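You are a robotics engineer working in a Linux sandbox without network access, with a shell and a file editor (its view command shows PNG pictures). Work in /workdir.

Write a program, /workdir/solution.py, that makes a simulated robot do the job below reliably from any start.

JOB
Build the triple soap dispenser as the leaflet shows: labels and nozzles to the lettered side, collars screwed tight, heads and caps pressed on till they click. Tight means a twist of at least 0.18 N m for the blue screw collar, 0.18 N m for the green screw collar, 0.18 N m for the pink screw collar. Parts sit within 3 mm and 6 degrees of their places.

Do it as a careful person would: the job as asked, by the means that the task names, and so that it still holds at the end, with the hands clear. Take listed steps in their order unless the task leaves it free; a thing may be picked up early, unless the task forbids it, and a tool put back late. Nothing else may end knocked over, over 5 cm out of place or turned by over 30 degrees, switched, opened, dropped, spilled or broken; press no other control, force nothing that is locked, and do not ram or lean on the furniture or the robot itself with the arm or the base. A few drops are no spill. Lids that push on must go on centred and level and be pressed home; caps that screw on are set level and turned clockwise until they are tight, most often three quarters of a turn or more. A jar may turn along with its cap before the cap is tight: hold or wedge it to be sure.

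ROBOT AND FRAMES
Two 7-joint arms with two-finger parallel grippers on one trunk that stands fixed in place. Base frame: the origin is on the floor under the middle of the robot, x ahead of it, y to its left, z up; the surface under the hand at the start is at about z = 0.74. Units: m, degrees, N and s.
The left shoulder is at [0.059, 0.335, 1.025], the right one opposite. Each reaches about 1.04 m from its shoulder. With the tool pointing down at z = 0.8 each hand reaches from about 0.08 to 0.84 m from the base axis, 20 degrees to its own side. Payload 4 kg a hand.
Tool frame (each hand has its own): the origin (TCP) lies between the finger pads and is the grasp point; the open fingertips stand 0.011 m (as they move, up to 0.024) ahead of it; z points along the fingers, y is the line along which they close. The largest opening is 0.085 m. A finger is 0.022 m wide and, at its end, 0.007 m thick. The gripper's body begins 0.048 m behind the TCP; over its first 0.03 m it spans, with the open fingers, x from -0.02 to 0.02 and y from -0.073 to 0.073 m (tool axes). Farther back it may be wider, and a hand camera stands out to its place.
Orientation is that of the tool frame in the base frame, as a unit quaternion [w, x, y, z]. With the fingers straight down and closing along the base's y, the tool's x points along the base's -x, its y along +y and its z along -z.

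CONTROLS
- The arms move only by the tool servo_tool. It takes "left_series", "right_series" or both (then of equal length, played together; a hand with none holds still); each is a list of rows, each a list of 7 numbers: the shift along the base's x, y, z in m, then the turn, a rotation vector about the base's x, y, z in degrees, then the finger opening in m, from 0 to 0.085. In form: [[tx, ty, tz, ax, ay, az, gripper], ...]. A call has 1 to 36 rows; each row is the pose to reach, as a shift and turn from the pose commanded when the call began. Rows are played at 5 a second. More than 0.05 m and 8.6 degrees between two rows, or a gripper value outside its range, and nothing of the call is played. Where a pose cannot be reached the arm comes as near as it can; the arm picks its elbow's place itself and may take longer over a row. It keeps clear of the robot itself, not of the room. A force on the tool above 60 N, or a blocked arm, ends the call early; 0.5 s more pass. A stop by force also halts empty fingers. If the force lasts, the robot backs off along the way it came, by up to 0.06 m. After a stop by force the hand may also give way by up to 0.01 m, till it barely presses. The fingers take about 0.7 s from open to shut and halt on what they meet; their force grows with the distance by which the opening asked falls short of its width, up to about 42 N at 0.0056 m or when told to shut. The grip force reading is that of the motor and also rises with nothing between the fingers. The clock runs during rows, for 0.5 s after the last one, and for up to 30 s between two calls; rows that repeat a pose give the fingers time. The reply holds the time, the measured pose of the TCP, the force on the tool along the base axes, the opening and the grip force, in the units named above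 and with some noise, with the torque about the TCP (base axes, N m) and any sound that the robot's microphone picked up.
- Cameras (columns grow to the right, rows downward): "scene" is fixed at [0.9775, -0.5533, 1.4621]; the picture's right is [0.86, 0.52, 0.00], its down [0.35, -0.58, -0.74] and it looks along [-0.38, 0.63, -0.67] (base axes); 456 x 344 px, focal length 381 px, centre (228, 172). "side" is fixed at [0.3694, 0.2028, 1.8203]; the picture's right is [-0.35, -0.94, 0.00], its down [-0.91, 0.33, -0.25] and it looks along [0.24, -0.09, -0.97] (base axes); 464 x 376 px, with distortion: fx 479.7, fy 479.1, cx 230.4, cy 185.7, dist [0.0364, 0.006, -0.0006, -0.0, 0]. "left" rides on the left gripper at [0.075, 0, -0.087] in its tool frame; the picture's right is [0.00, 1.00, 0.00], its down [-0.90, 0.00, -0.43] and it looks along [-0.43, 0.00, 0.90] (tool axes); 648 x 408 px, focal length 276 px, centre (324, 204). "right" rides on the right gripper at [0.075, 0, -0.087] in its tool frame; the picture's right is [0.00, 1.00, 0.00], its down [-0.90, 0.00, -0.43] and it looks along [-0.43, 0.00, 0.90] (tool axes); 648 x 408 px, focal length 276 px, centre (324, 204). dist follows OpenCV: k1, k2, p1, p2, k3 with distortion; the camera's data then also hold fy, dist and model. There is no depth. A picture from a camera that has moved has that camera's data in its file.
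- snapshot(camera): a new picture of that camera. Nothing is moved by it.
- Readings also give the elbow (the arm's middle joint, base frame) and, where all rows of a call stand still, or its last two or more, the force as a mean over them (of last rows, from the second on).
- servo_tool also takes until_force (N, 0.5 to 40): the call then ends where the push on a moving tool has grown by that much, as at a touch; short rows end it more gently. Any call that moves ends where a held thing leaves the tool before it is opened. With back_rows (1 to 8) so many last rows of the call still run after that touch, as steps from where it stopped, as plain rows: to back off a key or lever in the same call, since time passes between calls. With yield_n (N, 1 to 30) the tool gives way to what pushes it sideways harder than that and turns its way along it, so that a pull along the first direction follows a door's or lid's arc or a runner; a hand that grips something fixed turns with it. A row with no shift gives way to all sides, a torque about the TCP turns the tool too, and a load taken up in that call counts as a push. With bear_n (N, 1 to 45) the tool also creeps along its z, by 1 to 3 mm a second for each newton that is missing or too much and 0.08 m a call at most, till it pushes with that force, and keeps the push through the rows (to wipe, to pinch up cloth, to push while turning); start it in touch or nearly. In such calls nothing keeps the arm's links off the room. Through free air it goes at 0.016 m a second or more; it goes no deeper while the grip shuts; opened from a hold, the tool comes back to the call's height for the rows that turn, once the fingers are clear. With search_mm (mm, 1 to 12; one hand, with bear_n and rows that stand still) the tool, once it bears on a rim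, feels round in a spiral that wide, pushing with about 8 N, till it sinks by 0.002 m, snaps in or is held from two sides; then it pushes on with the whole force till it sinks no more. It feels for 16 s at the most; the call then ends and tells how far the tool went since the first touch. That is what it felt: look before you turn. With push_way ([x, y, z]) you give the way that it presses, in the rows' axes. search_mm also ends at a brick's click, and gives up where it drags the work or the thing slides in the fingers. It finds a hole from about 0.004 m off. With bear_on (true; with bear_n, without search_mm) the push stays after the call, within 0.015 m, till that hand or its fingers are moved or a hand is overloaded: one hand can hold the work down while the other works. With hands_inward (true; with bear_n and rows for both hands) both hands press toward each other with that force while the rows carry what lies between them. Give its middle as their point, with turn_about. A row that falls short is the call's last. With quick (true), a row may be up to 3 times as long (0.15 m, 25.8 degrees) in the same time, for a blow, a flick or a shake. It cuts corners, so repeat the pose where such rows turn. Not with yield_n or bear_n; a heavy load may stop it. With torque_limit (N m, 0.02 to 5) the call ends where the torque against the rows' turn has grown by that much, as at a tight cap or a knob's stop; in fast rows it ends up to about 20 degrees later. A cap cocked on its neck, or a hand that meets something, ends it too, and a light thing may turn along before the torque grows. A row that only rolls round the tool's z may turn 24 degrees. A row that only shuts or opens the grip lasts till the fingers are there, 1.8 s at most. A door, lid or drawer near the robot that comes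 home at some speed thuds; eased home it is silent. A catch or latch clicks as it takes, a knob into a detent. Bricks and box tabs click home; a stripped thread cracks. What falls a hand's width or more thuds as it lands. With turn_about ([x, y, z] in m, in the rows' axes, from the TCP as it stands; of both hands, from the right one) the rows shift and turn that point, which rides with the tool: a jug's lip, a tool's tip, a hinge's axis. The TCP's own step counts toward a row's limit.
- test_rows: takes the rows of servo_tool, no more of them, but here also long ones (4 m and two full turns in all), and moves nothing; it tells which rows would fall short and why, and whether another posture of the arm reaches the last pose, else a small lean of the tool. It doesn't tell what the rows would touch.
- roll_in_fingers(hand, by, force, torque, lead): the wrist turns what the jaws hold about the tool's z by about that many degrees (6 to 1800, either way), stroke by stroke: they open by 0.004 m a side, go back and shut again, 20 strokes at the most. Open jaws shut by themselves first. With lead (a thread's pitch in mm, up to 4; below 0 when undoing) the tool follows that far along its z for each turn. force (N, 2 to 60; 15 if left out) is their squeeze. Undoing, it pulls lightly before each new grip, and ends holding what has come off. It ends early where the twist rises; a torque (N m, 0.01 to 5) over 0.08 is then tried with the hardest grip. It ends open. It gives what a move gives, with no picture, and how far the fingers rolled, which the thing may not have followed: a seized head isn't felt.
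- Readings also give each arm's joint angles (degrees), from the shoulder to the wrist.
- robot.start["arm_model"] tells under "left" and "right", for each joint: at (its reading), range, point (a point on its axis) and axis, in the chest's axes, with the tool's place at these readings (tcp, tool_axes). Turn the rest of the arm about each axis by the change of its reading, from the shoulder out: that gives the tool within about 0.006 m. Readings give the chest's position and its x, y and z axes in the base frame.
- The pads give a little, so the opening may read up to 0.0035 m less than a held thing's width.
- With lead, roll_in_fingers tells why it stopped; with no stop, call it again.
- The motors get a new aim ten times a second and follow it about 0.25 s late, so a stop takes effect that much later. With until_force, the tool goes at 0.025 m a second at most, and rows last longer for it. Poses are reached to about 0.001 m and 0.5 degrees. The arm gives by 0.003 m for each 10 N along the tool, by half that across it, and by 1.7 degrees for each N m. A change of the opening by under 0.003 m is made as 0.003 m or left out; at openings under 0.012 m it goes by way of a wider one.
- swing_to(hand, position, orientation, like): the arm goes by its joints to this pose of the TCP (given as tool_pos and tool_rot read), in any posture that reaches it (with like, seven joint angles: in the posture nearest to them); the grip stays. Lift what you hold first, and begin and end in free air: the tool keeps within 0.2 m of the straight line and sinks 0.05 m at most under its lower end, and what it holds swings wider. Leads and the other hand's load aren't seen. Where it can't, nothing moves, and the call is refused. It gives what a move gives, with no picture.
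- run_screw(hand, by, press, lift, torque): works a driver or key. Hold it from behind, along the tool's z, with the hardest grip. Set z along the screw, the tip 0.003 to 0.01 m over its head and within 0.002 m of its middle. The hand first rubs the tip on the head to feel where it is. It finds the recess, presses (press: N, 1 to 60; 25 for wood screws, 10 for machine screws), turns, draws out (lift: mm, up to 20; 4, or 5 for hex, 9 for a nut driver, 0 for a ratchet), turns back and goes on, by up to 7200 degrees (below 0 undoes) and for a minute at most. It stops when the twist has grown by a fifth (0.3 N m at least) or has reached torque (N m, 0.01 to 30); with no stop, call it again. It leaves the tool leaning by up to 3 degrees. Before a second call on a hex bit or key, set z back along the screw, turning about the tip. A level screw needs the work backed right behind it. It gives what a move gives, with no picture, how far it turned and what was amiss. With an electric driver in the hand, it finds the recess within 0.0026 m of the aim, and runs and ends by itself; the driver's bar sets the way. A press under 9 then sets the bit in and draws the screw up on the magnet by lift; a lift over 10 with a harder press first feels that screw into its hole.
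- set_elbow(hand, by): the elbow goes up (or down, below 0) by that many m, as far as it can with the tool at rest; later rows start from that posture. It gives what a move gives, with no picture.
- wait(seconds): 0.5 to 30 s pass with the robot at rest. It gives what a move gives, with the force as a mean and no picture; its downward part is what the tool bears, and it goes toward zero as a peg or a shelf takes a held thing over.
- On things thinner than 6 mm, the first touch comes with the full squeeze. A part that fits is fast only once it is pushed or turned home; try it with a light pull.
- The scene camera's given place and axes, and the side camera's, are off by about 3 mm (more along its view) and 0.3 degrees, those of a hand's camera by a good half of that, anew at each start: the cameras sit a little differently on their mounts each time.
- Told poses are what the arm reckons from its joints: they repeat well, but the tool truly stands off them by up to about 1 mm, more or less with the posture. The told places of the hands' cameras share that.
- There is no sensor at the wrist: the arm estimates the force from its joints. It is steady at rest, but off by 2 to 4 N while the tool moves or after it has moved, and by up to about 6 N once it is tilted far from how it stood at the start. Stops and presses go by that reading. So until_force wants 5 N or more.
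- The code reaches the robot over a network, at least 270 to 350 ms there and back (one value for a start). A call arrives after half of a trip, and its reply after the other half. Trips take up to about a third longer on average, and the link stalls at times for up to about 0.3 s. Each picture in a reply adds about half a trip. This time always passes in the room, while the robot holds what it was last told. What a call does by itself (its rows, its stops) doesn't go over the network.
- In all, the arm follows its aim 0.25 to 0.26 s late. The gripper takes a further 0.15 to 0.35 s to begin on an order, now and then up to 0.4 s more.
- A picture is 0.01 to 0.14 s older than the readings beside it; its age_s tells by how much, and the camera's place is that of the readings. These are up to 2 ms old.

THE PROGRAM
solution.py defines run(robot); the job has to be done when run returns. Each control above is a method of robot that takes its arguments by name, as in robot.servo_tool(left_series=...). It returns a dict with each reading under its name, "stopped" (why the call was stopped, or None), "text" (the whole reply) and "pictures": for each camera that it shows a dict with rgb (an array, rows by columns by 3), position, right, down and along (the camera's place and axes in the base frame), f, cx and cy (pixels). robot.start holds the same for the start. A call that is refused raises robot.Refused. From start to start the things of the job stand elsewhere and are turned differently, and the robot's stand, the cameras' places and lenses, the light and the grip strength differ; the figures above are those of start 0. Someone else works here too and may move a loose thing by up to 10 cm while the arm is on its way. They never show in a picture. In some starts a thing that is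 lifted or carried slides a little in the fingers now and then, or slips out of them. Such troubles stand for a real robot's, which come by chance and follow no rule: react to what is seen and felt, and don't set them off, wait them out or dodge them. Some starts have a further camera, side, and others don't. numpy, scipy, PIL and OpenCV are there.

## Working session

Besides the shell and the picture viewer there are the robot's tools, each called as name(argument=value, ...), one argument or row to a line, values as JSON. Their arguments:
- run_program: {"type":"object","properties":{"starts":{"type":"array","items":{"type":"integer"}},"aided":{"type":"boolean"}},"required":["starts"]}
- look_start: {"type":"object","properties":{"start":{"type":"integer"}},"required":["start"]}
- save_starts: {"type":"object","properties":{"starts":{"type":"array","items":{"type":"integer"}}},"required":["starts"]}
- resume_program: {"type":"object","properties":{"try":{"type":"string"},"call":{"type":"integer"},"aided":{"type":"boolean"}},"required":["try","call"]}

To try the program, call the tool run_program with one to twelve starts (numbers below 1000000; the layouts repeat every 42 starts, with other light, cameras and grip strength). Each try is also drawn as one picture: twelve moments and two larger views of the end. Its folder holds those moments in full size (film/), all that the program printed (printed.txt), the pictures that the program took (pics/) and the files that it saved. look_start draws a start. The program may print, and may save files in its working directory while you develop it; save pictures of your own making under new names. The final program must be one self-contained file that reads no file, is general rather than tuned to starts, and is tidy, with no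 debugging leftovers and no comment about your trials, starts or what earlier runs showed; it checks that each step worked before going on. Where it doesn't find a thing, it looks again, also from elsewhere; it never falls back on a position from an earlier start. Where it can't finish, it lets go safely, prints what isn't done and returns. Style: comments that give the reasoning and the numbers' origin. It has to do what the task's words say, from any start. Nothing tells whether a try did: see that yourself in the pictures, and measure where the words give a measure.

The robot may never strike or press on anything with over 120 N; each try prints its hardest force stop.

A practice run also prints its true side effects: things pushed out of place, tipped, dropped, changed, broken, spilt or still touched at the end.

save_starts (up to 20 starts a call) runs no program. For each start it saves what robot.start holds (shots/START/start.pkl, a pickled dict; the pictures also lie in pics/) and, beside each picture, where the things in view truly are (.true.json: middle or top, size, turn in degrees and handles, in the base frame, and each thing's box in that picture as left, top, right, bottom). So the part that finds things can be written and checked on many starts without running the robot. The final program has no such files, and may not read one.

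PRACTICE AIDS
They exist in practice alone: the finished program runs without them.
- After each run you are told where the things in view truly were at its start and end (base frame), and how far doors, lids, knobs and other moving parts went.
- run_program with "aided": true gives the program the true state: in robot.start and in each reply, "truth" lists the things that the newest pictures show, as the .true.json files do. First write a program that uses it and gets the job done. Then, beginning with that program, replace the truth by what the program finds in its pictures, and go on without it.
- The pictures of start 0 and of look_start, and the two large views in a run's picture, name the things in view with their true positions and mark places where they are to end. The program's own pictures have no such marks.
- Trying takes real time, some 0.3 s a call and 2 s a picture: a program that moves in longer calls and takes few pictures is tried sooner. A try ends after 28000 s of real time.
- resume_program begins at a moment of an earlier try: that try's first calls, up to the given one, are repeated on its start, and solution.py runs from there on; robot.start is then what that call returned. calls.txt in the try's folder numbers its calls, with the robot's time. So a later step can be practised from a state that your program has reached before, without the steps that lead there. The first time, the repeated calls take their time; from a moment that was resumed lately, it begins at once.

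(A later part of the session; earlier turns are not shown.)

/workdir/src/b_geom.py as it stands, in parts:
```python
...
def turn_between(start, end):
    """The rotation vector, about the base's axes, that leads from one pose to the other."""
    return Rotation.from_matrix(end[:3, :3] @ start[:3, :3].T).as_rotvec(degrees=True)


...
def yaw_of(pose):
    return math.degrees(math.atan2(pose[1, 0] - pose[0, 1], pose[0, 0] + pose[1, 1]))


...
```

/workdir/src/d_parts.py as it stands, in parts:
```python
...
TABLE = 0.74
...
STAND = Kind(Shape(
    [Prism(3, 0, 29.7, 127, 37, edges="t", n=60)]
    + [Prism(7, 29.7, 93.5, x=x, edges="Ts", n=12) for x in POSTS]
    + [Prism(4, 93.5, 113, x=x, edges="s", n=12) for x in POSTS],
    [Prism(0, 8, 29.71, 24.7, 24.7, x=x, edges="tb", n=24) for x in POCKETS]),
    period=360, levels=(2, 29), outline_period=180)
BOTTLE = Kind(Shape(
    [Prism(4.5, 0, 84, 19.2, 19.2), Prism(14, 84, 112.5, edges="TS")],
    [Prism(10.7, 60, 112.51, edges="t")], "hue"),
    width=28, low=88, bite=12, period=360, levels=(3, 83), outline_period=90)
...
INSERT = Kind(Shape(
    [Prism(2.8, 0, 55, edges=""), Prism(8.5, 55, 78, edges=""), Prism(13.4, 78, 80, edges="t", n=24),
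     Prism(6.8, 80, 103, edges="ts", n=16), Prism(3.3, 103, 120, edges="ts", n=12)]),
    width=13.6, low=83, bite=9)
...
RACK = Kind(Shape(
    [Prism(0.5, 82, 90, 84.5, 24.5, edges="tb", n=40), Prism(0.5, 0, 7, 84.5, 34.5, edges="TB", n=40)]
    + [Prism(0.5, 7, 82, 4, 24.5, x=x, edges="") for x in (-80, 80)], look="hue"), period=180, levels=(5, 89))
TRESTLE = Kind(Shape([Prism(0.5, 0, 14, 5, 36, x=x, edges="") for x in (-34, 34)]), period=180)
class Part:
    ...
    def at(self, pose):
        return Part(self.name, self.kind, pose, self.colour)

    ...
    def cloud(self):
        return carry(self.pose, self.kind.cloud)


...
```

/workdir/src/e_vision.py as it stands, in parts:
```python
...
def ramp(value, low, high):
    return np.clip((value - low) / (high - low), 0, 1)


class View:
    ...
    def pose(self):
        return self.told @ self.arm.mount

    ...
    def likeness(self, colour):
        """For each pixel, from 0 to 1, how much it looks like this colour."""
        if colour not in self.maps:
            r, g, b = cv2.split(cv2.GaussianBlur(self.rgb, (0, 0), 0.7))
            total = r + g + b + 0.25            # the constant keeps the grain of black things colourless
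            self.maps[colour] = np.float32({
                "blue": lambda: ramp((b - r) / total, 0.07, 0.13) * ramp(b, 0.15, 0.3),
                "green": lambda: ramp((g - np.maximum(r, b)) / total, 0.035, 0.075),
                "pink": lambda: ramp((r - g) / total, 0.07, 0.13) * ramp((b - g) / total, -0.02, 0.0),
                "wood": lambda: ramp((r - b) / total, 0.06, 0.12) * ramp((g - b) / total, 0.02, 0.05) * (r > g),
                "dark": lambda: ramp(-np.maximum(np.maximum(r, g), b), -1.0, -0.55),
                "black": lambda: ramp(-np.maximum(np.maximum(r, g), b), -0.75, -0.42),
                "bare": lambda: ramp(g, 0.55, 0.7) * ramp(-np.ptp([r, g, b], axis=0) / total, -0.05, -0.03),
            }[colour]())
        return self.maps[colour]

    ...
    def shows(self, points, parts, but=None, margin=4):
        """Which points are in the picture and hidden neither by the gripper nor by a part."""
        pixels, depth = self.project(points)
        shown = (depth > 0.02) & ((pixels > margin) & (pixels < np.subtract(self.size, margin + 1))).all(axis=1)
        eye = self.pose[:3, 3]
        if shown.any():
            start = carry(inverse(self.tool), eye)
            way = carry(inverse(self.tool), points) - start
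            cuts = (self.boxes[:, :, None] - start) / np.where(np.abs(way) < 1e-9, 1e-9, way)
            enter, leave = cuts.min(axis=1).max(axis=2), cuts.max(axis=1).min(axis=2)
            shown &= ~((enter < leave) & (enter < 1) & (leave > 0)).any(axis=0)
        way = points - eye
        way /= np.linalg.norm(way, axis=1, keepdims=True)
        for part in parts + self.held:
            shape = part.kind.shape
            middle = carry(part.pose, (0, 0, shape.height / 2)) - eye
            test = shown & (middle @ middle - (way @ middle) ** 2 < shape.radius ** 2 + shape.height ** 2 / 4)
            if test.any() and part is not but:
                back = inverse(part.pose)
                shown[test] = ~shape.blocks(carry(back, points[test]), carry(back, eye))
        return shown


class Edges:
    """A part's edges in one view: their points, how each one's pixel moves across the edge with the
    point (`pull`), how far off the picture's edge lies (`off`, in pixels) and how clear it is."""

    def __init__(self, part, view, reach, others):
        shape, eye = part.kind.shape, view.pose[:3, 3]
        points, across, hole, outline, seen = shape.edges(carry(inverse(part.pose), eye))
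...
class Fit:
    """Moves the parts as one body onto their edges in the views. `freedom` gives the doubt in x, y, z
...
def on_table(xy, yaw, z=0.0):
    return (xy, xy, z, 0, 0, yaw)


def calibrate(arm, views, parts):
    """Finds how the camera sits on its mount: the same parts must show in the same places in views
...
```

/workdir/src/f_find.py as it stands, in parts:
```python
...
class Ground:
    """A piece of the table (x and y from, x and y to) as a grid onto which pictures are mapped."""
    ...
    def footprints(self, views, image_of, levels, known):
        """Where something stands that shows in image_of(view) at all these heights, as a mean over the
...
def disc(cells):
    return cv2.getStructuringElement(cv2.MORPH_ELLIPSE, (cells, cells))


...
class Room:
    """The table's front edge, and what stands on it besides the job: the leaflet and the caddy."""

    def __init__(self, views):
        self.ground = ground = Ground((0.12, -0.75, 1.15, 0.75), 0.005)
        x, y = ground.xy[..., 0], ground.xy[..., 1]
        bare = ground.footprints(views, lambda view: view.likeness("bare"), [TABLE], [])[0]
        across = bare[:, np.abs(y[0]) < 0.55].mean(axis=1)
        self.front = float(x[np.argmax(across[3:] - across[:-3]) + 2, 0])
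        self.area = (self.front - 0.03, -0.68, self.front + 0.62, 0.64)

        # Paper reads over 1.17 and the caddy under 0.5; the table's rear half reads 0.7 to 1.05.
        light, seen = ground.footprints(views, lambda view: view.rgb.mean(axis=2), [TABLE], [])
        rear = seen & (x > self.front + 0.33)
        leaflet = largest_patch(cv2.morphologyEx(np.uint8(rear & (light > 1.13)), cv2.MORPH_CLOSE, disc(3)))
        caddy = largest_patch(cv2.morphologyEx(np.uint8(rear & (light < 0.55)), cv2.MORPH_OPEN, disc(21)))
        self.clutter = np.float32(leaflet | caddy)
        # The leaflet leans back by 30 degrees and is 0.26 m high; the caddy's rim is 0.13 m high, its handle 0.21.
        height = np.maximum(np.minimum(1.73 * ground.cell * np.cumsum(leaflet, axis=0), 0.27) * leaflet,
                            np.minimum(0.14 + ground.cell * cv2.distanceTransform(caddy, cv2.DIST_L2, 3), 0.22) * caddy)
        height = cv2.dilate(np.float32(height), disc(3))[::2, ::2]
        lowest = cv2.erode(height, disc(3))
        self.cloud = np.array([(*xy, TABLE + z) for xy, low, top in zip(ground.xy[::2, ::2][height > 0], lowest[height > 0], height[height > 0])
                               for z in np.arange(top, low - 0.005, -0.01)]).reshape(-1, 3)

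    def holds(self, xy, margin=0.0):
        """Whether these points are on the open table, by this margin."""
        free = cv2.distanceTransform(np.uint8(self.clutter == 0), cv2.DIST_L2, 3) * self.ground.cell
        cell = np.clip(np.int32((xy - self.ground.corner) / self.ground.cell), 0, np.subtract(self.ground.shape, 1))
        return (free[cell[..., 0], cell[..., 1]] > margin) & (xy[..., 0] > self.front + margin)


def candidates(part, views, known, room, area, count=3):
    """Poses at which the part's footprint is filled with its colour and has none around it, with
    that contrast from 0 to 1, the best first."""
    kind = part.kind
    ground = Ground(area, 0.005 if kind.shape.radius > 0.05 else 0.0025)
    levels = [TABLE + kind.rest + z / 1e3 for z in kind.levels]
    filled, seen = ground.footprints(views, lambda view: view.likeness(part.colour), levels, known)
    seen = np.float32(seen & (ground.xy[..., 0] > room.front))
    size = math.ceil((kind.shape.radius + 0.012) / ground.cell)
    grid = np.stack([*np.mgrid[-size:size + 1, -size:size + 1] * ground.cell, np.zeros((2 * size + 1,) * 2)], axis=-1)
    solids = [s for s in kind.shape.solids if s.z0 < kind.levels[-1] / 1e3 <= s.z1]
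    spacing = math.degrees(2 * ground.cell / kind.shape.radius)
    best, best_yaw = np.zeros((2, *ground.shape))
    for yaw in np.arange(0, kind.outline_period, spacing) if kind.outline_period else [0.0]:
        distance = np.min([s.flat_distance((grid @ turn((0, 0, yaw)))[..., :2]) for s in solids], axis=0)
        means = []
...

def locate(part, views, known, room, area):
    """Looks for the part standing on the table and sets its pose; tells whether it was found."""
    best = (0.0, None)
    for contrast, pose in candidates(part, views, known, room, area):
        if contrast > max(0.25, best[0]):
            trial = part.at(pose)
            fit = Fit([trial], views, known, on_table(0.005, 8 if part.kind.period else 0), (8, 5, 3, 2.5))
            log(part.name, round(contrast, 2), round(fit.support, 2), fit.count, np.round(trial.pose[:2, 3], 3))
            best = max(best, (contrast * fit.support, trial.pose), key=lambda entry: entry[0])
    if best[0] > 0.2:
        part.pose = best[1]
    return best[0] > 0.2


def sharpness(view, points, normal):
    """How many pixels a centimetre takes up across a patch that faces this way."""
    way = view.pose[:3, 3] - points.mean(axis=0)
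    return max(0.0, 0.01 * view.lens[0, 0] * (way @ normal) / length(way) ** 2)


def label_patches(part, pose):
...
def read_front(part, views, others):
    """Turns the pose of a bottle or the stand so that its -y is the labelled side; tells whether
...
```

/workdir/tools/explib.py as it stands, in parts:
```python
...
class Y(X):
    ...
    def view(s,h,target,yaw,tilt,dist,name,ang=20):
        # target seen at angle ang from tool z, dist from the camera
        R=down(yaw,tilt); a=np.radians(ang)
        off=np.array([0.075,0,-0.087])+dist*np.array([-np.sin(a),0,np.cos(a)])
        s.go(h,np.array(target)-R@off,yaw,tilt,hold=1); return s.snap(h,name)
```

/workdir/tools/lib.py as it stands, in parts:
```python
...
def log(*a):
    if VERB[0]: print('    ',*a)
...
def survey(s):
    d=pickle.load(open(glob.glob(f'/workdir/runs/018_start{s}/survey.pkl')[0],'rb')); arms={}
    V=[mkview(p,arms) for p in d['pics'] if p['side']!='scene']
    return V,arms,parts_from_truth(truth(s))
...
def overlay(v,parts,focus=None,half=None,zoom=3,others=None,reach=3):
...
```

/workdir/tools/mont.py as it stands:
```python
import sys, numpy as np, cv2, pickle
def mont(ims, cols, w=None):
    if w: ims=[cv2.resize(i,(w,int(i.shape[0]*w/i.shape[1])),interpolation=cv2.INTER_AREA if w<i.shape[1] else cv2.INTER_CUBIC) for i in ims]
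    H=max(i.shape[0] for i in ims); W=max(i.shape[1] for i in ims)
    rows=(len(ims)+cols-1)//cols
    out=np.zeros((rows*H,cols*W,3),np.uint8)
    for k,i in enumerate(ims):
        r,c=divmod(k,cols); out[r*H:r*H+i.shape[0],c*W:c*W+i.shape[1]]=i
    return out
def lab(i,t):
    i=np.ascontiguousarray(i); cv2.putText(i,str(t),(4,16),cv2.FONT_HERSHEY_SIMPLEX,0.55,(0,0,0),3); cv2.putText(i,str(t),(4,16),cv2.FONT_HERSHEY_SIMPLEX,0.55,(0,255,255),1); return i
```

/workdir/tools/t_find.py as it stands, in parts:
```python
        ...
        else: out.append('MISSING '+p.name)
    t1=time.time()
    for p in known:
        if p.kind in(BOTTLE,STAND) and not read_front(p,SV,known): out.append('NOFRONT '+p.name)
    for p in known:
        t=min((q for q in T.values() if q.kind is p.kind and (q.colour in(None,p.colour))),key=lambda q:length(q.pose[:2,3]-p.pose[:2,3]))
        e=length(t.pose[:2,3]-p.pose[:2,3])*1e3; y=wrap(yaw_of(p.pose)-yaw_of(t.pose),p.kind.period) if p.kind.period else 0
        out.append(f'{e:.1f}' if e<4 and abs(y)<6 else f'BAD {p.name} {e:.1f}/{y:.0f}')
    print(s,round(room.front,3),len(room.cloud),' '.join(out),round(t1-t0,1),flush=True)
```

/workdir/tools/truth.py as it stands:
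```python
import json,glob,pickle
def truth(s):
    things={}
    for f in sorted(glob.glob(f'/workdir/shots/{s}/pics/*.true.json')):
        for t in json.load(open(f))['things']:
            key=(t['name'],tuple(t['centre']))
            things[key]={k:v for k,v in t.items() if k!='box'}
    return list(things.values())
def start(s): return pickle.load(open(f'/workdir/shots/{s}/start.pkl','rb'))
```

View /tmp/v/a.png

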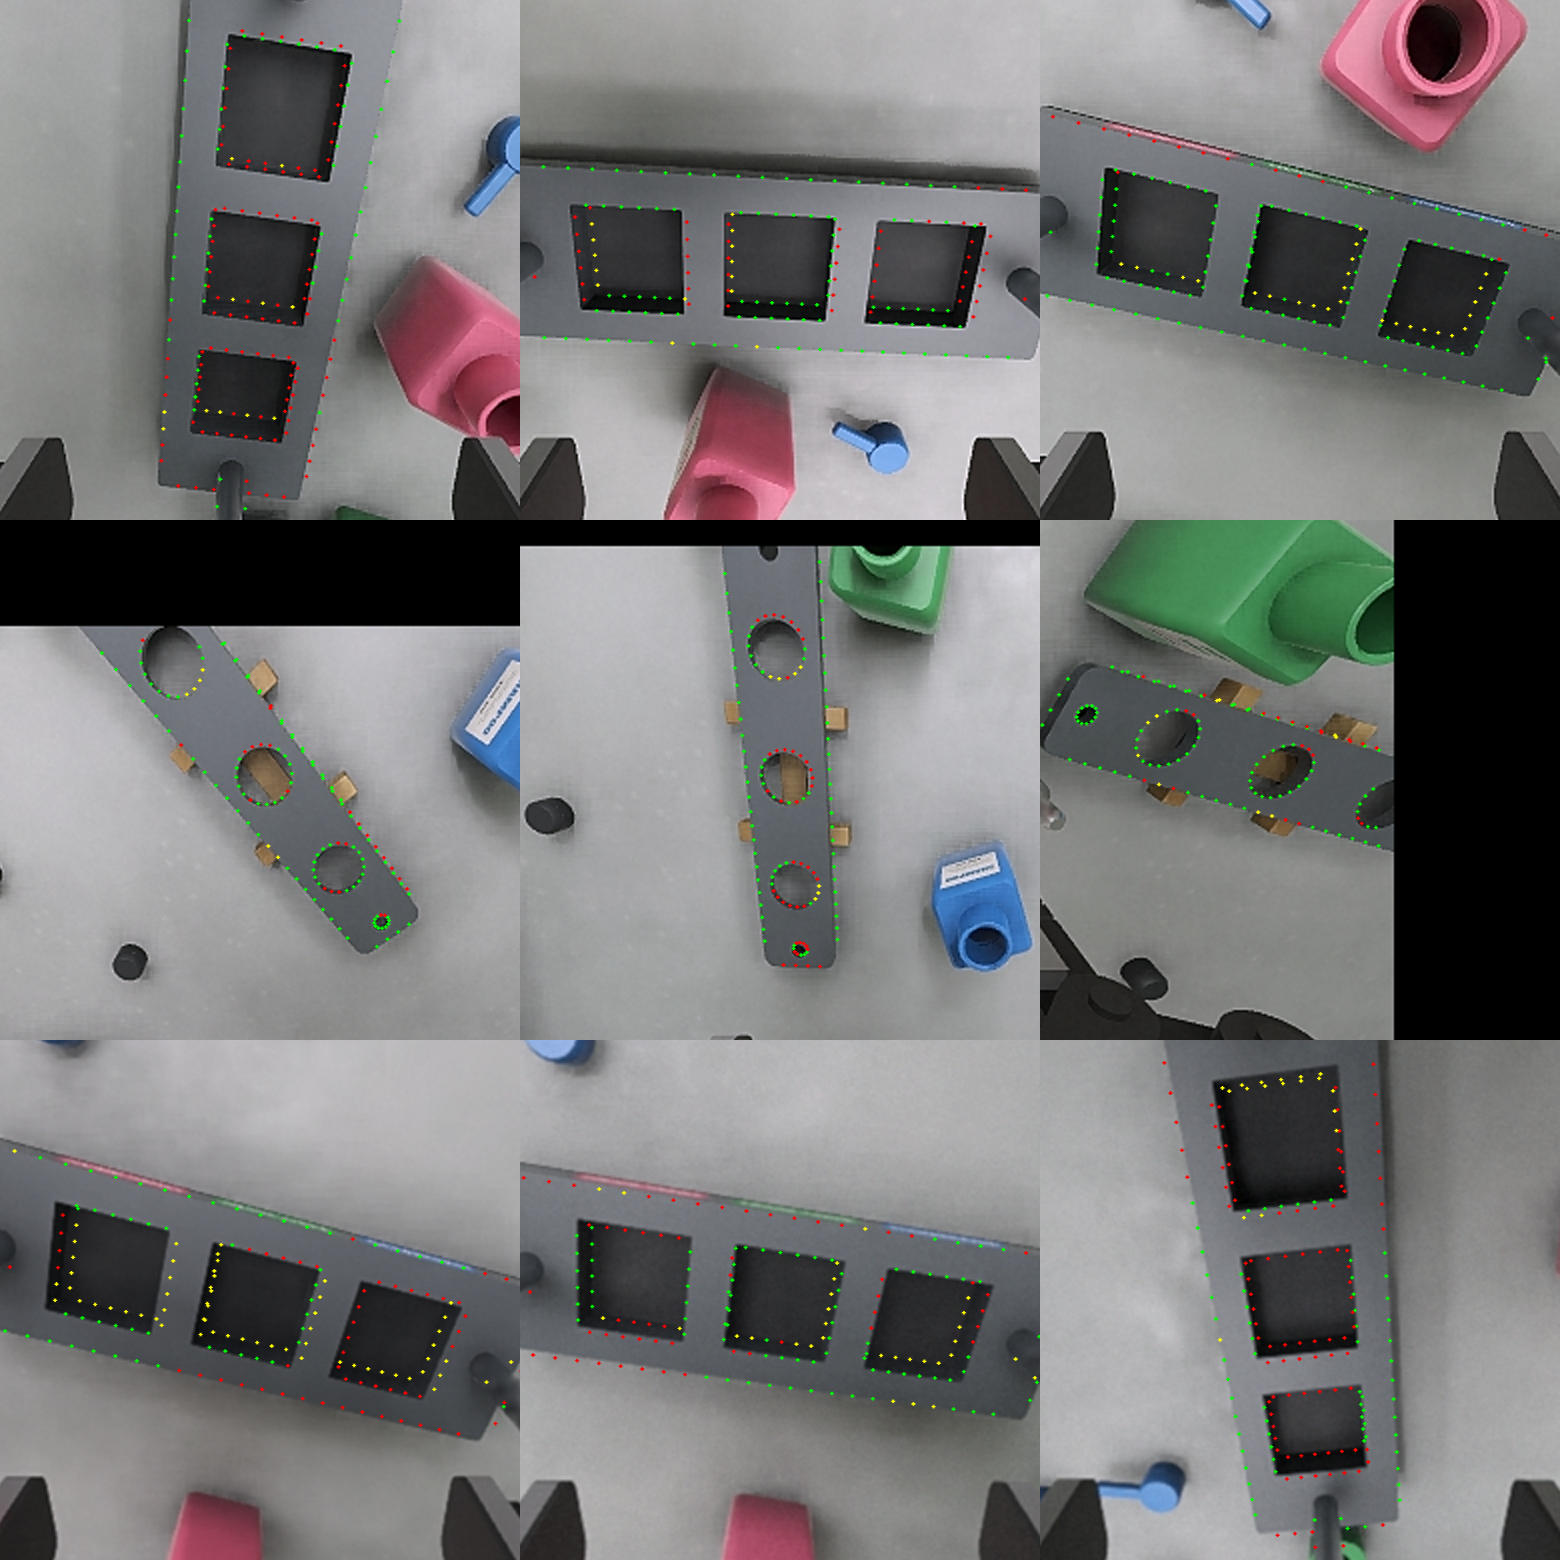

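```bash
cd /workdir && export OMP_NUM_THREADS=1 OPENBLAS_NUM_THREADS=1 && cat > tools/t_cal.py <<'E'
exec(open('/workdir/tools/lib.py').read())
for s in map(int,sys.argv[1:]):
    V,arms,T=survey(s)
    for side,a in arms.items():
        out=[]
        for tags in(('survey',),('survey','calib')):
            a.mount=np.eye(4); t0=time.time()
            vs=[v for v in V if v.side==side and v.tag in tags]
            P=[p.at(p.pose.copy()) for p in T.values() if p.kind not in(TRESTLE,)]
            for p in P:
                if p.kind is RACK: p.colour='wood'
            Q=[p.at(p.pose.copy()) for p in P]
            calibrate(a,vs,P)
            E=[(Edges(p,v,3,P)) for p in P for v in vs]
            off=np.concatenate([e.off[e.weight>.5] for e in E])
            n=[sum(len(Edges(p,v,3,P).off) for v in vs) for p in P]
            d=np.array([p.pose[:2,3]-q.pose[:2,3] for p,q,k in zip(P,Q,n) if k>60 and p.kind not in (INSERT,RACK)])*1e3
            out.append(f"{np.round(a.mount[:3,3]*1e3,1)} {np.round(turn_between(np.eye(4),a.mount),2)} mad={np.median(abs(off)):.2f} d={np.round(d.mean(0),1)} sd={np.round(d.std(0),1)} {time.time()-t0:.0f}s")
        print(s,side[0],' | '.join(out),flush=True)
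E
(python3 tools/t_cal.py 0 5 7 10 > /tmp/v/1.txt 2>&1 &  python3 tools/t_cal.py 23 24 29 33 > /tmp/v/2.txt 2>&1; wait); cat /tmp/v/1.txt /tmp/v/2.txt
```

```text
0 l [ 0.5  1.1 -0.4] [ 0.2   0.12 -0.08] mad=0.15 d=[0.3 1.3] sd=[0.3 0.2] 1s | [ 0.5  0.8 -0.6] [ 0.16  0.11 -0.08] mad=0.21 d=[0.2 1.2] sd=[0.3 0.3] 2s
0 r [ 0.9 -0.2  0.8] [-0.04  0.08 -0.06] mad=0.30 d=[0.8 0.6] sd=[0.3 0.2] 1s | [0.4 0.2 0.9] [ 0.05  0.13 -0.04] mad=0.37 d=[0.7 0.9] sd=[0.3 0.9] 2s
5 l [ 0.8 -0.6  0.1] [-0.21  0.04  0.25] mad=0.27 d=[ 0.2 -1.5] sd=[1.  0.8] 1s | [ 1.1 -0.4  0.2] [-0.16 -0.01  0.2 ] mad=0.32 d=[ 0.2 -1.3] sd=[1.  0.6] 2s
5 r [ 0.   1.4 -4. ] [ 0.11 -0.16 -0.01] mad=0.26 d=[-0.3 -0.6] sd=[0.5 0.6] 1s | [-0.6  1.5 -4.5] [ 0.12 -0.05  0.03] mad=0.28 d=[ 0.1 -0.4] sd=[0.5 0.4] 2s
7 l [-1.2  0.   0.2] [-0.03  0.06 -0.09] mad=0.30 d=[-0.3  0.2] sd=[0.2 0.4] 1s | [-1.2 -0.  -0.2] [-0.06  0.1  -0.12] mad=0.35 d=[-0.5  0.3] sd=[0.4 0.4] 2s
7 r [ 0.5  0.3 -3.1] [-0.   -0.09 -0.07] mad=0.26 d=[-0.5  1.5] sd=[0.4 0.3] 1s | [-0.2  0.1 -2.9] [-0.02  0.01 -0.03] mad=0.27 d=[-0.6  1.4] sd=[0.4 0.6] 2s
10 l [-2.3  1.1  1.1] [ 0.03  0.09 -0.01] mad=0.16 d=[0.1 1.7] sd=[0.3 0.4] 1s | [-2.7  0.9  1.2] [ 0.04  0.15 -0.02] mad=0.20 d=[0.4 1.2] sd=[0.4 0.6] 2s
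10 r [ 1.8 -1.2 -0.2] [0.01 0.07 0.04] mad=0.28 d=[ 0.3 -0.4] sd=[0.4 0.2] 1s | [ 1.5 -1.2 -0.4] [0.01 0.1  0.06] mad=0.31 d=[ 0.3 -0.4] sd=[0.5 0.2] 2s
23 l [-1.5  0.8  2.8] [-0.    0.38 -0.42] mad=0.32 d=[0.2 1.1] sd=[0.5 0.5] 1s | [-1.1  0.7  2.4] [-0.03  0.33 -0.43] mad=0.38 d=[0.1 1.1] sd=[0.4 0.5] 2s
23 r [1.7 0.1 1. ] [ 0.08  0.42 -0.  ] mad=0.25 d=[0.2 0. ] sd=[0.3 0.4] 1s | [1.7 0.1 1.1] [ 0.06  0.39 -0.02] mad=0.31 d=[-0.1 -0.1] sd=[0.5 0.4] 2s
24 l [ 0.9  1.3 -0.4] [-0.07  0.02  0.05] mad=0.21 d=[0.8 0.3] sd=[0.4 0.4] 1s | [ 1.   1.6 -0.3] [-0.02 -0.    0.01] mad=0.26 d=[1.  0.2] sd=[0.3 0.4] 2s
24 r [0.  0.3 0.6] [ 0.18 -0.04  0.18] mad=0.30 d=[ 0.4 -1.4] sd=[0.5 0.4] 1s | [ 0.  -0.1  0.5] [ 0.13 -0.05  0.17] mad=0.32 d=[ 0.4 -1.4] sd=[0.7 0.5] 2s
29 l [ 0.1 -0.7 -0.5] [ 0.07 -0.18 -0.03] mad=0.23 d=[ 1.1 -0.8] sd=[0.3 0.3] 1s | [-0.3 -0.1 -0.1] [ 0.16 -0.11  0.03] mad=0.27 d=[ 0.7 -0.8] sd=[0.5 0.3] 2s
29 r [-0.6 -2.3  2.9] [-0.09  0.04  0.1 ] mad=0.26 d=[-0.7  0.5] sd=[0.5 0.7] 1s | [-0.6 -2.   2.8] [-0.06  0.01  0.14] mad=0.27 d=[-0.9  0.2] sd=[0.5 0.5] 2s
33 l [ 1.3  0.4 -1.8] [-0.15 -0.09 -0.07] mad=0.26 d=[-0.8 -0.8] sd=[0.4 0.5] 1s | [ 1.2  0.5 -1.6] [-0.15 -0.01 -0.09] mad=0.27 d=[-0.7 -0.6] sd=[0.5 0.4] 2s
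33 r [-0.1  1.5  3. ] [-0.02 -0.25 -0.03] mad=0.22 d=[-0.2 -0.3] sd=[0.3 0.5] 1s | [-0.3  1.8  3. ] [ 0.02 -0.23 -0.02] mad=0.24 d=[-0.4 -0.5] sd=[0.4 0.6] 2s
```

```bash
cd /workdir && export OMP_NUM_THREADS=1 OPENBLAS_NUM_THREADS=1 && python3 - <<'E'
s=open('src/f_find.py').read()
s=s.replace('''    """The table's front edge, and what stands on it besides the job: the leaflet and the caddy."""''','''    """The table's front and right edges, and what stands on it besides the job: leaflet and caddy."""''')
s=s.replace('''        across = bare[:, np.abs(y[0]) < 0.55].mean(axis=1)
        self.front = float(x[np.argmax(across[3:] - across[:-3]) + 2, 0])
        self.area = (self.front - 0.03, -0.68, self.front + 0.62, 0.64)
''','''        self.front = float(x[np.argmax(bare[:, np.abs(y[0]) < 0.55].mean(axis=1) > 0.6), 0])
        gap = (bare[(x[:, 0] > self.front) & (x[:, 0] < self.front + 0.3)].mean(axis=0) < 0.3) & (y[0] < -0.5)
        self.right = float(y[0, gap].max(initial=-0.7))
        self.area = (self.front - 0.03, self.right - 0.03, self.front + 0.62, 0.64)
''')
s=s.replace('''        return (free[cell[..., 0], cell[..., 1]] > margin) & (xy[..., 0] > self.front + margin)''','''        return (free[cell[..., 0], cell[..., 1]] > margin) & (xy > np.add((self.front, self.right), margin)).all(axis=-1)''')
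s=s.replace("    seen = np.float32(seen & (ground.xy[..., 0] > room.front))","    seen = np.float32(seen & (ground.xy > (room.front, room.right)).all(axis=-1))")
a=s.index("def locate("); b=s.index("def sharpness")
s=s[:a]+'''def locate(part, views, known, room, area):
    """Looks for the part standing on the table and sets its pose; tells whether it was found. Each
    view judges by itself, since two of them may disagree by some millimetres about a place."""
    best, yaw = (0.0, None), 8 if part.kind.period else 0
    for contrast, pose in candidates(part, views, known, room, area):
        if contrast > max(0.2, best[0]):
            trial = part.at(pose)
            clearest = sorted(views, key=lambda view: -view.detail(trial.cloud[::5], known))[:3]
            Fit([trial], clearest, known, on_table(0.005, yaw), (8, 5, 3))
            fits = [Fit([trial.at(trial.pose)], [view], known, on_table(0.003, yaw / 4), (4, 2.5)) for view in clearest]
            support = sum(fit.support * fit.count for fit in fits) / max(sum(fit.count for fit in fits), 1)
            log(part.name, round(contrast, 2), round(support, 2), np.round(trial.pose[:2, 3], 3))
            if support > 0.45 and contrast * support > best[0]:
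                best = (contrast * support, trial.pose)
    if best[0]:
        part.pose = best[1]
    return best[0] > 0


'''+s[b:]
open('src/f_find.py','w').write(s)
s=open('src/e_vision.py').read()
s=s.replace('''        return shown


class Edges''','''        return shown

    def detail(self, points, parts, but=None):
        """How well the points show, as the mean of the pixels to a millimetre at each."""
        distance = np.linalg.norm(points - self.pose[:3, 3], axis=1)
        return float((self.shows(points, parts, but, margin=10) * 0.001 * self.lens[0, 0] / distance).mean())


class Edges''')
open('src/e_vision.py','w').write(s)
s=open('tools/t_find.py').read()
s=s.replace('''    t1=time.time()
''','''    for a in arms.values(): calibrate(a,[v for v in SV if v.arm is a],known)
    t1=time.time()
''').replace('''        if p.kind in(BOTTLE,STAND) and not read_front(p,SV,known): out.append('NOFRONT '+p.name)
''','''        p.front=p.kind not in(BOTTLE,STAND) or read_front(p,SV,known)
''').replace("p.kind.period) if p.kind.period else 0","p.kind.period if p.front else p.kind.outline_period) if p.kind.period else 0").replace("f'{e:.1f}' if","f'{e:.1f}'+'?'*(not p.front) if").replace("round(room.front,3),","round(room.front,3),round(room.right,3),")
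open('tools/t_find.py','w').write(s)
E
(V=1 python3 tools/t_find.py 0 5 7 10 14 19 > /tmp/v/1.txt 2>&1 &  V=1 python3 tools/t_find.py 23 24 29 33 37 41 > /tmp/v/2.txt 2>&1; wait); cat /tmp/v/1.txt /tmp/v/2.txt | grep -v '^  '; grep -hE '^ +(stand|yoke|rack) 0|^[0-9]' /tmp/v/1.txt | cut -c1-45 | paste - - - 
```

```text
0 0.435 -0.615 5750 MISSING yoke 1.5 1.4? 1.3? 1.1 1.2 0.5 0.9 1.3 1.4 0.9 1.2 1.5 0.8 9.7
5 0.335 -0.61 6491 1.9? 0.8 1.8 1.0 BAD stand 4.9/0 1.4 0.5 0.8 1.1 0.9 0.9 0.5 1.8 2.2 10.2
7 0.385 -0.7 5370 1.7 0.4? 1.9? 1.3 1.2? 0.9 1.5 1.7 1.4 1.0 2.4 1.4 0.1 1.6 10.5
10 0.285 -0.7 9826 MISSING yoke 0.9? 2.0? 0.5 0.2 BAD stand 9.3/-5 0.3 0.4 0.5 0.7 1.1 0.7 2.3 0.2 10.4
14 0.435 -0.655 4979 1.5? BAD green bottle 4.4/-0 1.5? 1.5 0.3 1.4 1.0 1.7 1.6 1.0 1.1 1.0 1.4 1.6 9.8
19 0.38 -0.7 7159 MISSING stand 0.8? 1.4? 2.1? 0.4 2.0 1.3 0.9 1.2 0.7 0.4 0.9 1.4 1.5 9.8
23 0.235 -0.61 8157 MISSING rack MISSING stand MISSING yoke 0.7 0.8? 1.1? 0.4 0.8 0.4 0.3 0.5 0.3 1.2 1.6 9.7
24 0.335 -0.7 7770 2.0? 2.5 1.7 0.9 1.3 1.2 1.4 1.7 1.2 0.8 2.5 1.6 1.5 1.1 10.3
29 0.385 -0.7 6535 MISSING rack 3.5? 1.7? 1.2? 1.4 BAD yoke 4.8/-0 1.8 1.7 1.0 0.4 0.9 0.5 1.7 1.0 10.2
33 0.435 -0.7 4419 1.6? 3.6? 0.9 0.3 0.5 BAD yoke 4.8/-1 0.2 0.4 1.0 1.3 0.3 0.4 1.3 0.7 10.4
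37 0.235 -0.7 10043 MISSING stand MISSING yoke 1.0? 1.5 0.8 0.9 0.7 0.8 0.8 0.9 0.7 0.9 1.5 0.8 9.8
41 0.285 -0.7 8950 0.8? 1.1? 1.0 0.2 0.7 1.2 0.6 0.5 0.7 0.7 0.3 0.4 0.3 0.7 10.5
     rack 0.51 0.68 [ 0.724 -0.268]	     stand 0.43 0.76 [0.64  0.111]	     stand 0.39 0.19 [0.614 0.391]
     stand 0.36 0.17 [0.632 0.223]	     yoke 0.41 0.13 [ 0.753 -0.606]	     yoke 0.38 0.16 [ 0.689 -0.608]
     yoke 0.38 0.14 [ 0.82  -0.612]	0 0.435 -0.615 5750 MISSING yoke 1.5 1.4? 1.3	     rack 0.57 0.59 [ 0.584 -0.176]
     rack 0.38 0.1 [ 0.556 -0.215]	     rack 0.35 0.38 [ 0.606 -0.132]	     stand 0.47 0.26 [0.538 0.415]
     stand 0.43 0.69 [0.565 0.107]	     stand 0.37 0.32 [0.815 0.009]	     yoke 0.43 0.76 [0.538 0.415]
     yoke 0.42 0.28 [0.838 0.018]	5 0.335 -0.61 6491 1.9? 0.8 1.8 1.0 BAD stand	     rack 0.52 0.75 [ 0.642 -0.272]
     stand 0.46 0.17 [0.563 0.327]	     stand 0.43 0.79 [0.611 0.018]	     stand 0.42 0.28 [ 0.9  -0.05]
     yoke 0.53 0.31 [ 0.924 -0.04 ]	     yoke 0.41 0.83 [0.561 0.327]	7 0.385 -0.7 5370 1.7 0.4? 1.9? 1.3 1.2? 0.9 
     rack 0.55 0.79 [ 0.614 -0.451]	     stand 0.44 0.17 [0.449 0.231]	     stand 0.35 0.45 [ 0.343 -0.062]
     stand 0.29 0.17 [0.47  0.143]	     yoke 0.35 0.36 [0.447 0.225]	     yoke 0.31 0.21 [0.768 0.145]
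     yoke 0.28 0.24 [0.835 0.15 ]	10 0.285 -0.7 9826 MISSING yoke 0.9? 2.0? 0.5	     rack 0.51 0.73 [ 0.725 -0.153]
     stand 0.51 0.84 [0.738 0.17 ]	     yoke 0.39 0.15 [ 0.787 -0.653]	     yoke 0.37 0.14 [ 0.85  -0.654]
     yoke 0.36 0.92 [0.636 0.302]	14 0.435 -0.655 4979 1.5? BAD green bottle 4.	     rack 0.41 0.88 [ 0.572 -0.405]
     stand 0.46 0.38 [ 0.604 -0.082]	     stand 0.44 0.14 [0.579 0.198]	     stand 0.3 0.13 [0.585 0.269]
     yoke 0.45 0.88 [0.571 0.194]	19 0.38 -0.7 7159 MISSING stand 0.8? 1.4? 2.1	
```

```bash
cd /workdir && export OMP_NUM_THREADS=1 OPENBLAS_NUM_THREADS=1 && cat > /tmp/v/d.py <<'E'
exec(open('/workdir/tools/lib.py').read())
ims=[]
def f1(v): return np.float32(np.clip(1.1-v.rgb.mean(2),0,1))
def f2(v):
    r,g,b=cv2.split(cv2.GaussianBlur(v.rgb,(0,0),1)); return np.float32(np.clip((b-r)/(r+g+b+.25)/.08+.25,0,1))
def f3(v):
    g=cv2.GaussianBlur(v.rgb.mean(2),(0,0),1); c=cv2.morphologyEx(np.minimum(g,1.2),cv2.MORPH_CLOSE,np.ones((91,91),np.uint8)); return np.float32(np.clip((1-g/np.maximum(c,.7))*2,0,1))
for s in (10,19,23,37,41):
    V,arms,T=survey(s); SV=[v for v in V if v.tag=='survey']; R=Room(SV)
    G=Ground((R.front-.03,-.65,R.front+.55,.65),.0025)
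    for fn in (f1,f2,f3):
        f,w=G.footprints(SV,fn,[TABLE+.025],[])
        im=cv2.applyColorMap(np.uint8(f*255),cv2.COLORMAP_JET); im[~w]=0
        h=R.holds(G.xy); im[cv2.morphologyEx(np.uint8(h),cv2.MORPH_GRADIENT,disc(2))>0]=255
        ims.append(lab(im[::-1,::-1].copy(),s))
cv2.imwrite('/tmp/v/a.png',mont(ims,3))
E
python3 /tmp/v/d.py
```

```text
(no output)
```

View /tmp/v/a.png

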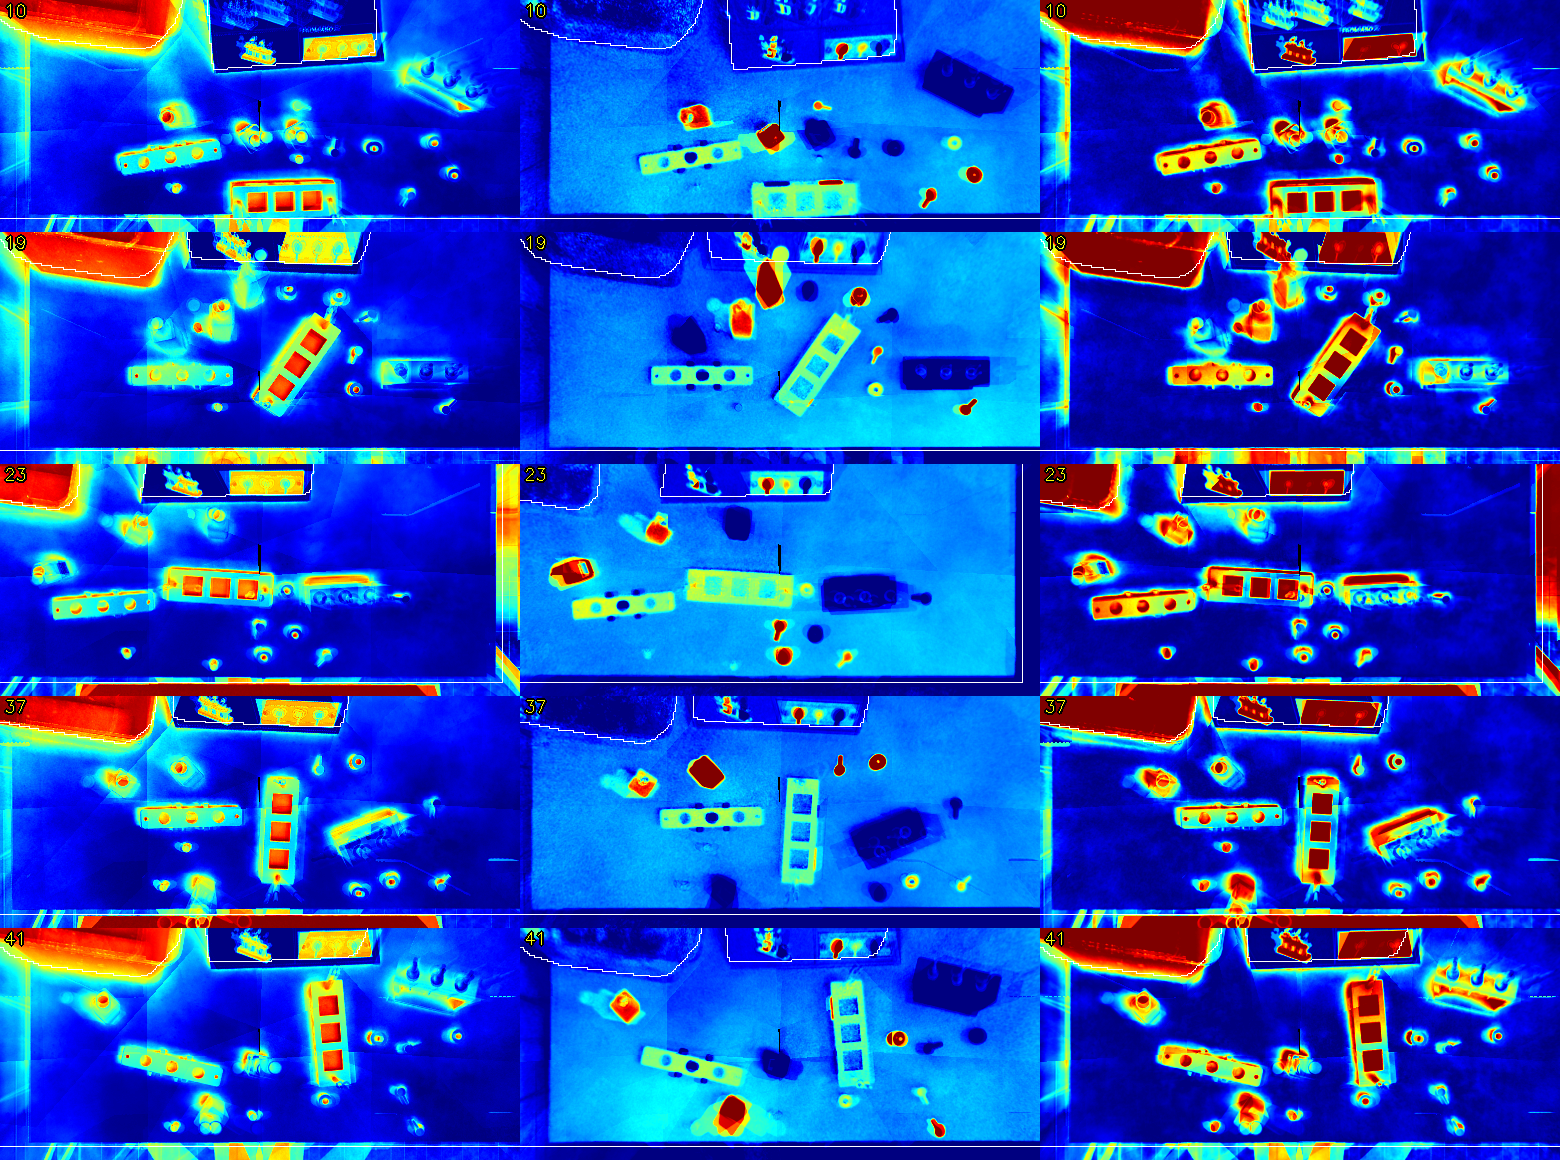

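```bash
cd /workdir && export OMP_NUM_THREADS=1 OPENBLAS_NUM_THREADS=1 && python3 - <<'E'
s=open('src/e_vision.py').read()
s=s.replace('''                "dark": lambda: ramp(-np.maximum(np.maximum(r, g), b), -1.0, -0.55),
''','''                "slate": lambda: np.interp(cv2.blur((b - r) / total, (3, 3)), (-0.004, 0.018, 0.05, 0.08), (0, 1, 1, 0)),
''')
open('src/e_vision.py','w').write(s)
s=open('src/f_find.py').read()
s=s.replace('''    seen = np.float32(seen & (ground''','''    if kind.shape.radius > 0.05:        # holes, pockets and inserts leave gaps of up to 30 mm in the big parts
        filled = cv2.morphologyEx(filled, cv2.MORPH_CLOSE, disc(7))
    seen = np.float32(seen & (ground''')
open('src/f_find.py','w').write(s)
s=open('tools/t_find.py').read().replace("'dark'","'slate'")
open('tools/t_find.py','w').write(s)
E
cat > /tmp/v/tf.sh <<'E'
cd /workdir; export OMP_NUM_THREADS=1 OPENBLAS_NUM_THREADS=1
(V=1 python3 tools/t_find.py 0 5 7 10 14 19 > /tmp/v/1.txt 2>&1 &  V=1 python3 tools/t_find.py 23 24 29 33 37 41 > /tmp/v/2.txt 2>&1; wait); cat /tmp/v/1.txt /tmp/v/2.txt | grep -v '^  '
E
bash /tmp/v/tf.sh;  cat /tmp/v/1.txt /tmp/v/2.txt | grep -hE '^ +(stand|yoke|rack) 0|^[0-9]' | awk '/^[0-9]/{print "<-" $1; next}{printf "%s %s %s | ", $1,$2,$3}'
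```

```text
0 0.435 -0.615 5750 1.3 1.2? 1.3? 1.1 1.2 1.6 0.5 0.9 1.3 1.4 0.9 1.2 1.6 0.9 9.7
5 0.335 -0.61 6491 1.9? 0.8 1.8 1.0 BAD stand 4.9/0 1.4 0.5 0.8 1.1 0.9 0.9 0.5 1.8 2.2 9.4
7 0.385 -0.7 5370 1.7 0.4? 1.9? 1.3 1.2? 0.9 1.5 1.7 1.4 1.0 2.4 1.4 0.1 1.6 9.9
10 0.285 -0.7 9826 1.1? 2.0? 0.5 0.2 1.1 1.0 0.3 0.3 0.5 0.8 1.1 0.6 2.1 0.1 9.8
14 0.435 -0.655 4979 1.5? BAD green bottle 4.4/-0 1.5? 1.4 0.3 1.4 1.0 1.7 1.6 1.0 1.1 1.0 1.4 1.6 9.4
19 0.38 -0.7 7159 0.7? 1.4? 2.0? 0.4 0.9? 1.9 1.3 0.9 1.2 0.8 0.4 1.0 1.5 1.5 9.9
23 0.235 -0.61 8157 MISSING rack 0.6 0.9? 1.2? 0.5? 1.1 0.4 0.8 0.4 0.3 0.5 0.3 1.2 1.3 9.8
24 0.335 -0.7 7770 2.0? 2.5 1.7 0.9 1.3 1.2 1.4 1.7 1.2 0.8 2.5 1.6 1.5 1.1 9.7
29 0.385 -0.7 6535 3.5? 1.7? 1.2? 0.9 1.4 BAD yoke 4.8/-0 1.8 1.7 1.0 0.7 0.8 0.5 1.7 1.0 9.6
33 0.435 -0.7 4419 1.6? 3.6? 0.9 0.3 0.5 BAD yoke 4.8/-1 0.2 0.4 1.0 1.3 0.3 0.4 1.3 0.7 9.6
37 0.235 -0.7 10043 1.2? 1.5 0.4 0.9 1.2 0.2 0.8 0.8 0.8 1.0 0.7 0.9 1.1 0.6 9.8
41 0.285 -0.7 8950 0.8? 1.1? 1.0 0.2 0.7 1.2 0.6 0.5 0.7 0.7 0.3 0.4 0.3 0.7 10.0
rack 0.77 0.68 | stand 0.6 0.76 | stand 0.48 0.47 | yoke 0.62 0.9 | <-0
rack 0.81 0.59 | rack 0.49 0.35 | stand 0.58 0.69 | yoke 0.62 0.76 | <-5
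rack 0.78 0.75 | stand 0.52 0.79 | yoke 0.6 0.83 | <-7
rack 0.76 0.79 | stand 0.5 0.93 | yoke 0.52 0.71 | yoke 0.39 0.42 | yoke 0.37 0.39 | <-10
rack 0.77 0.73 | stand 0.64 0.84 | yoke 0.61 0.91 | <-14
rack 0.6 0.88 | stand 0.55 0.8 | yoke 0.63 0.88 | <-19
rack 0.61 0.42 | rack 0.37 0.13 | rack 0.37 0.25 | stand 0.54 0.84 | yoke 0.55 0.7 | yoke 0.43 0.21 | yoke 0.39 0.42 | <-23
rack 0.71 0.78 | stand 0.6 0.8 | yoke 0.6 0.76 | <-24
rack 0.67 0.83 | stand 0.5 0.8 | yoke 0.71 0.9 | <-29
rack 0.7 0.83 | stand 0.48 0.87 | yoke 0.7 0.88 | <-33
rack 0.63 0.72 | stand 0.4 0.81 | stand 0.35 0.16 | yoke 0.57 0.66 | yoke 0.4 0.27 | yoke 0.38 0.43 | <-37
rack 0.76 0.61 | stand 0.37 0.8 | stand 0.32 0.49 | stand 0.3 0.12 | yoke 0.48 0.74 | <-41
```

```bash
cd /workdir && export OMP_NUM_THREADS=1 OPENBLAS_NUM_THREADS=1 && cat > /tmp/v/c.py <<'E'
exec(open('/workdir/tools/lib.py').read())
ims=[]
for s in (23,5):
    V,arms,T=survey(s); SV=[v for v in V if v.tag=='survey']; room=Room(SV)
    p=Part('rack',RACK,None,'wood')
    c,pose=candidates(p,SV,[],room,room.area)[0]; p.pose=pose
    print(pose[:2,3]-T['rack'].pose[:2,3],yaw_of(pose),yaw_of(T['rack'].pose))
    vs=sorted(SV,key=lambda v:-v.detail(p.cloud[::5],[]))[:3]
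    Fit([p],vs,[],on_table(.005,8),(8,5,3)); print(p.pose[:2,3]-T['rack'].pose[:2,3],yaw_of(p.pose))
    for v in vs:
        q=p.at(p.pose); f=Fit([q],[v],[],on_table(.003,2),(4,2.5)); print(f.support,f.count)
        ims.append(overlay(v,[q],p.pose[:3,3]+(0,0,.05),130,2))
cv2.imwrite('/tmp/v/a.png',mont(ims,3))
E
python3 /tmp/v/c.py
```

```text
[0.00666667 0.001     ] 87.40625106182154 -86.9471174852076
[0.00601026 0.00174151] 86.68888890034258
0.15846961736679077 86
0.19720888137817383 101
0.9365521669387817 86
[-0.003  0.005] 62.43303647272966 -116.05349531049097
[ 0.00148227 -0.00121506] 63.859881647787184
0.6627907156944275 86
0.5277777910232544 72
0.12651915848255157 4
```

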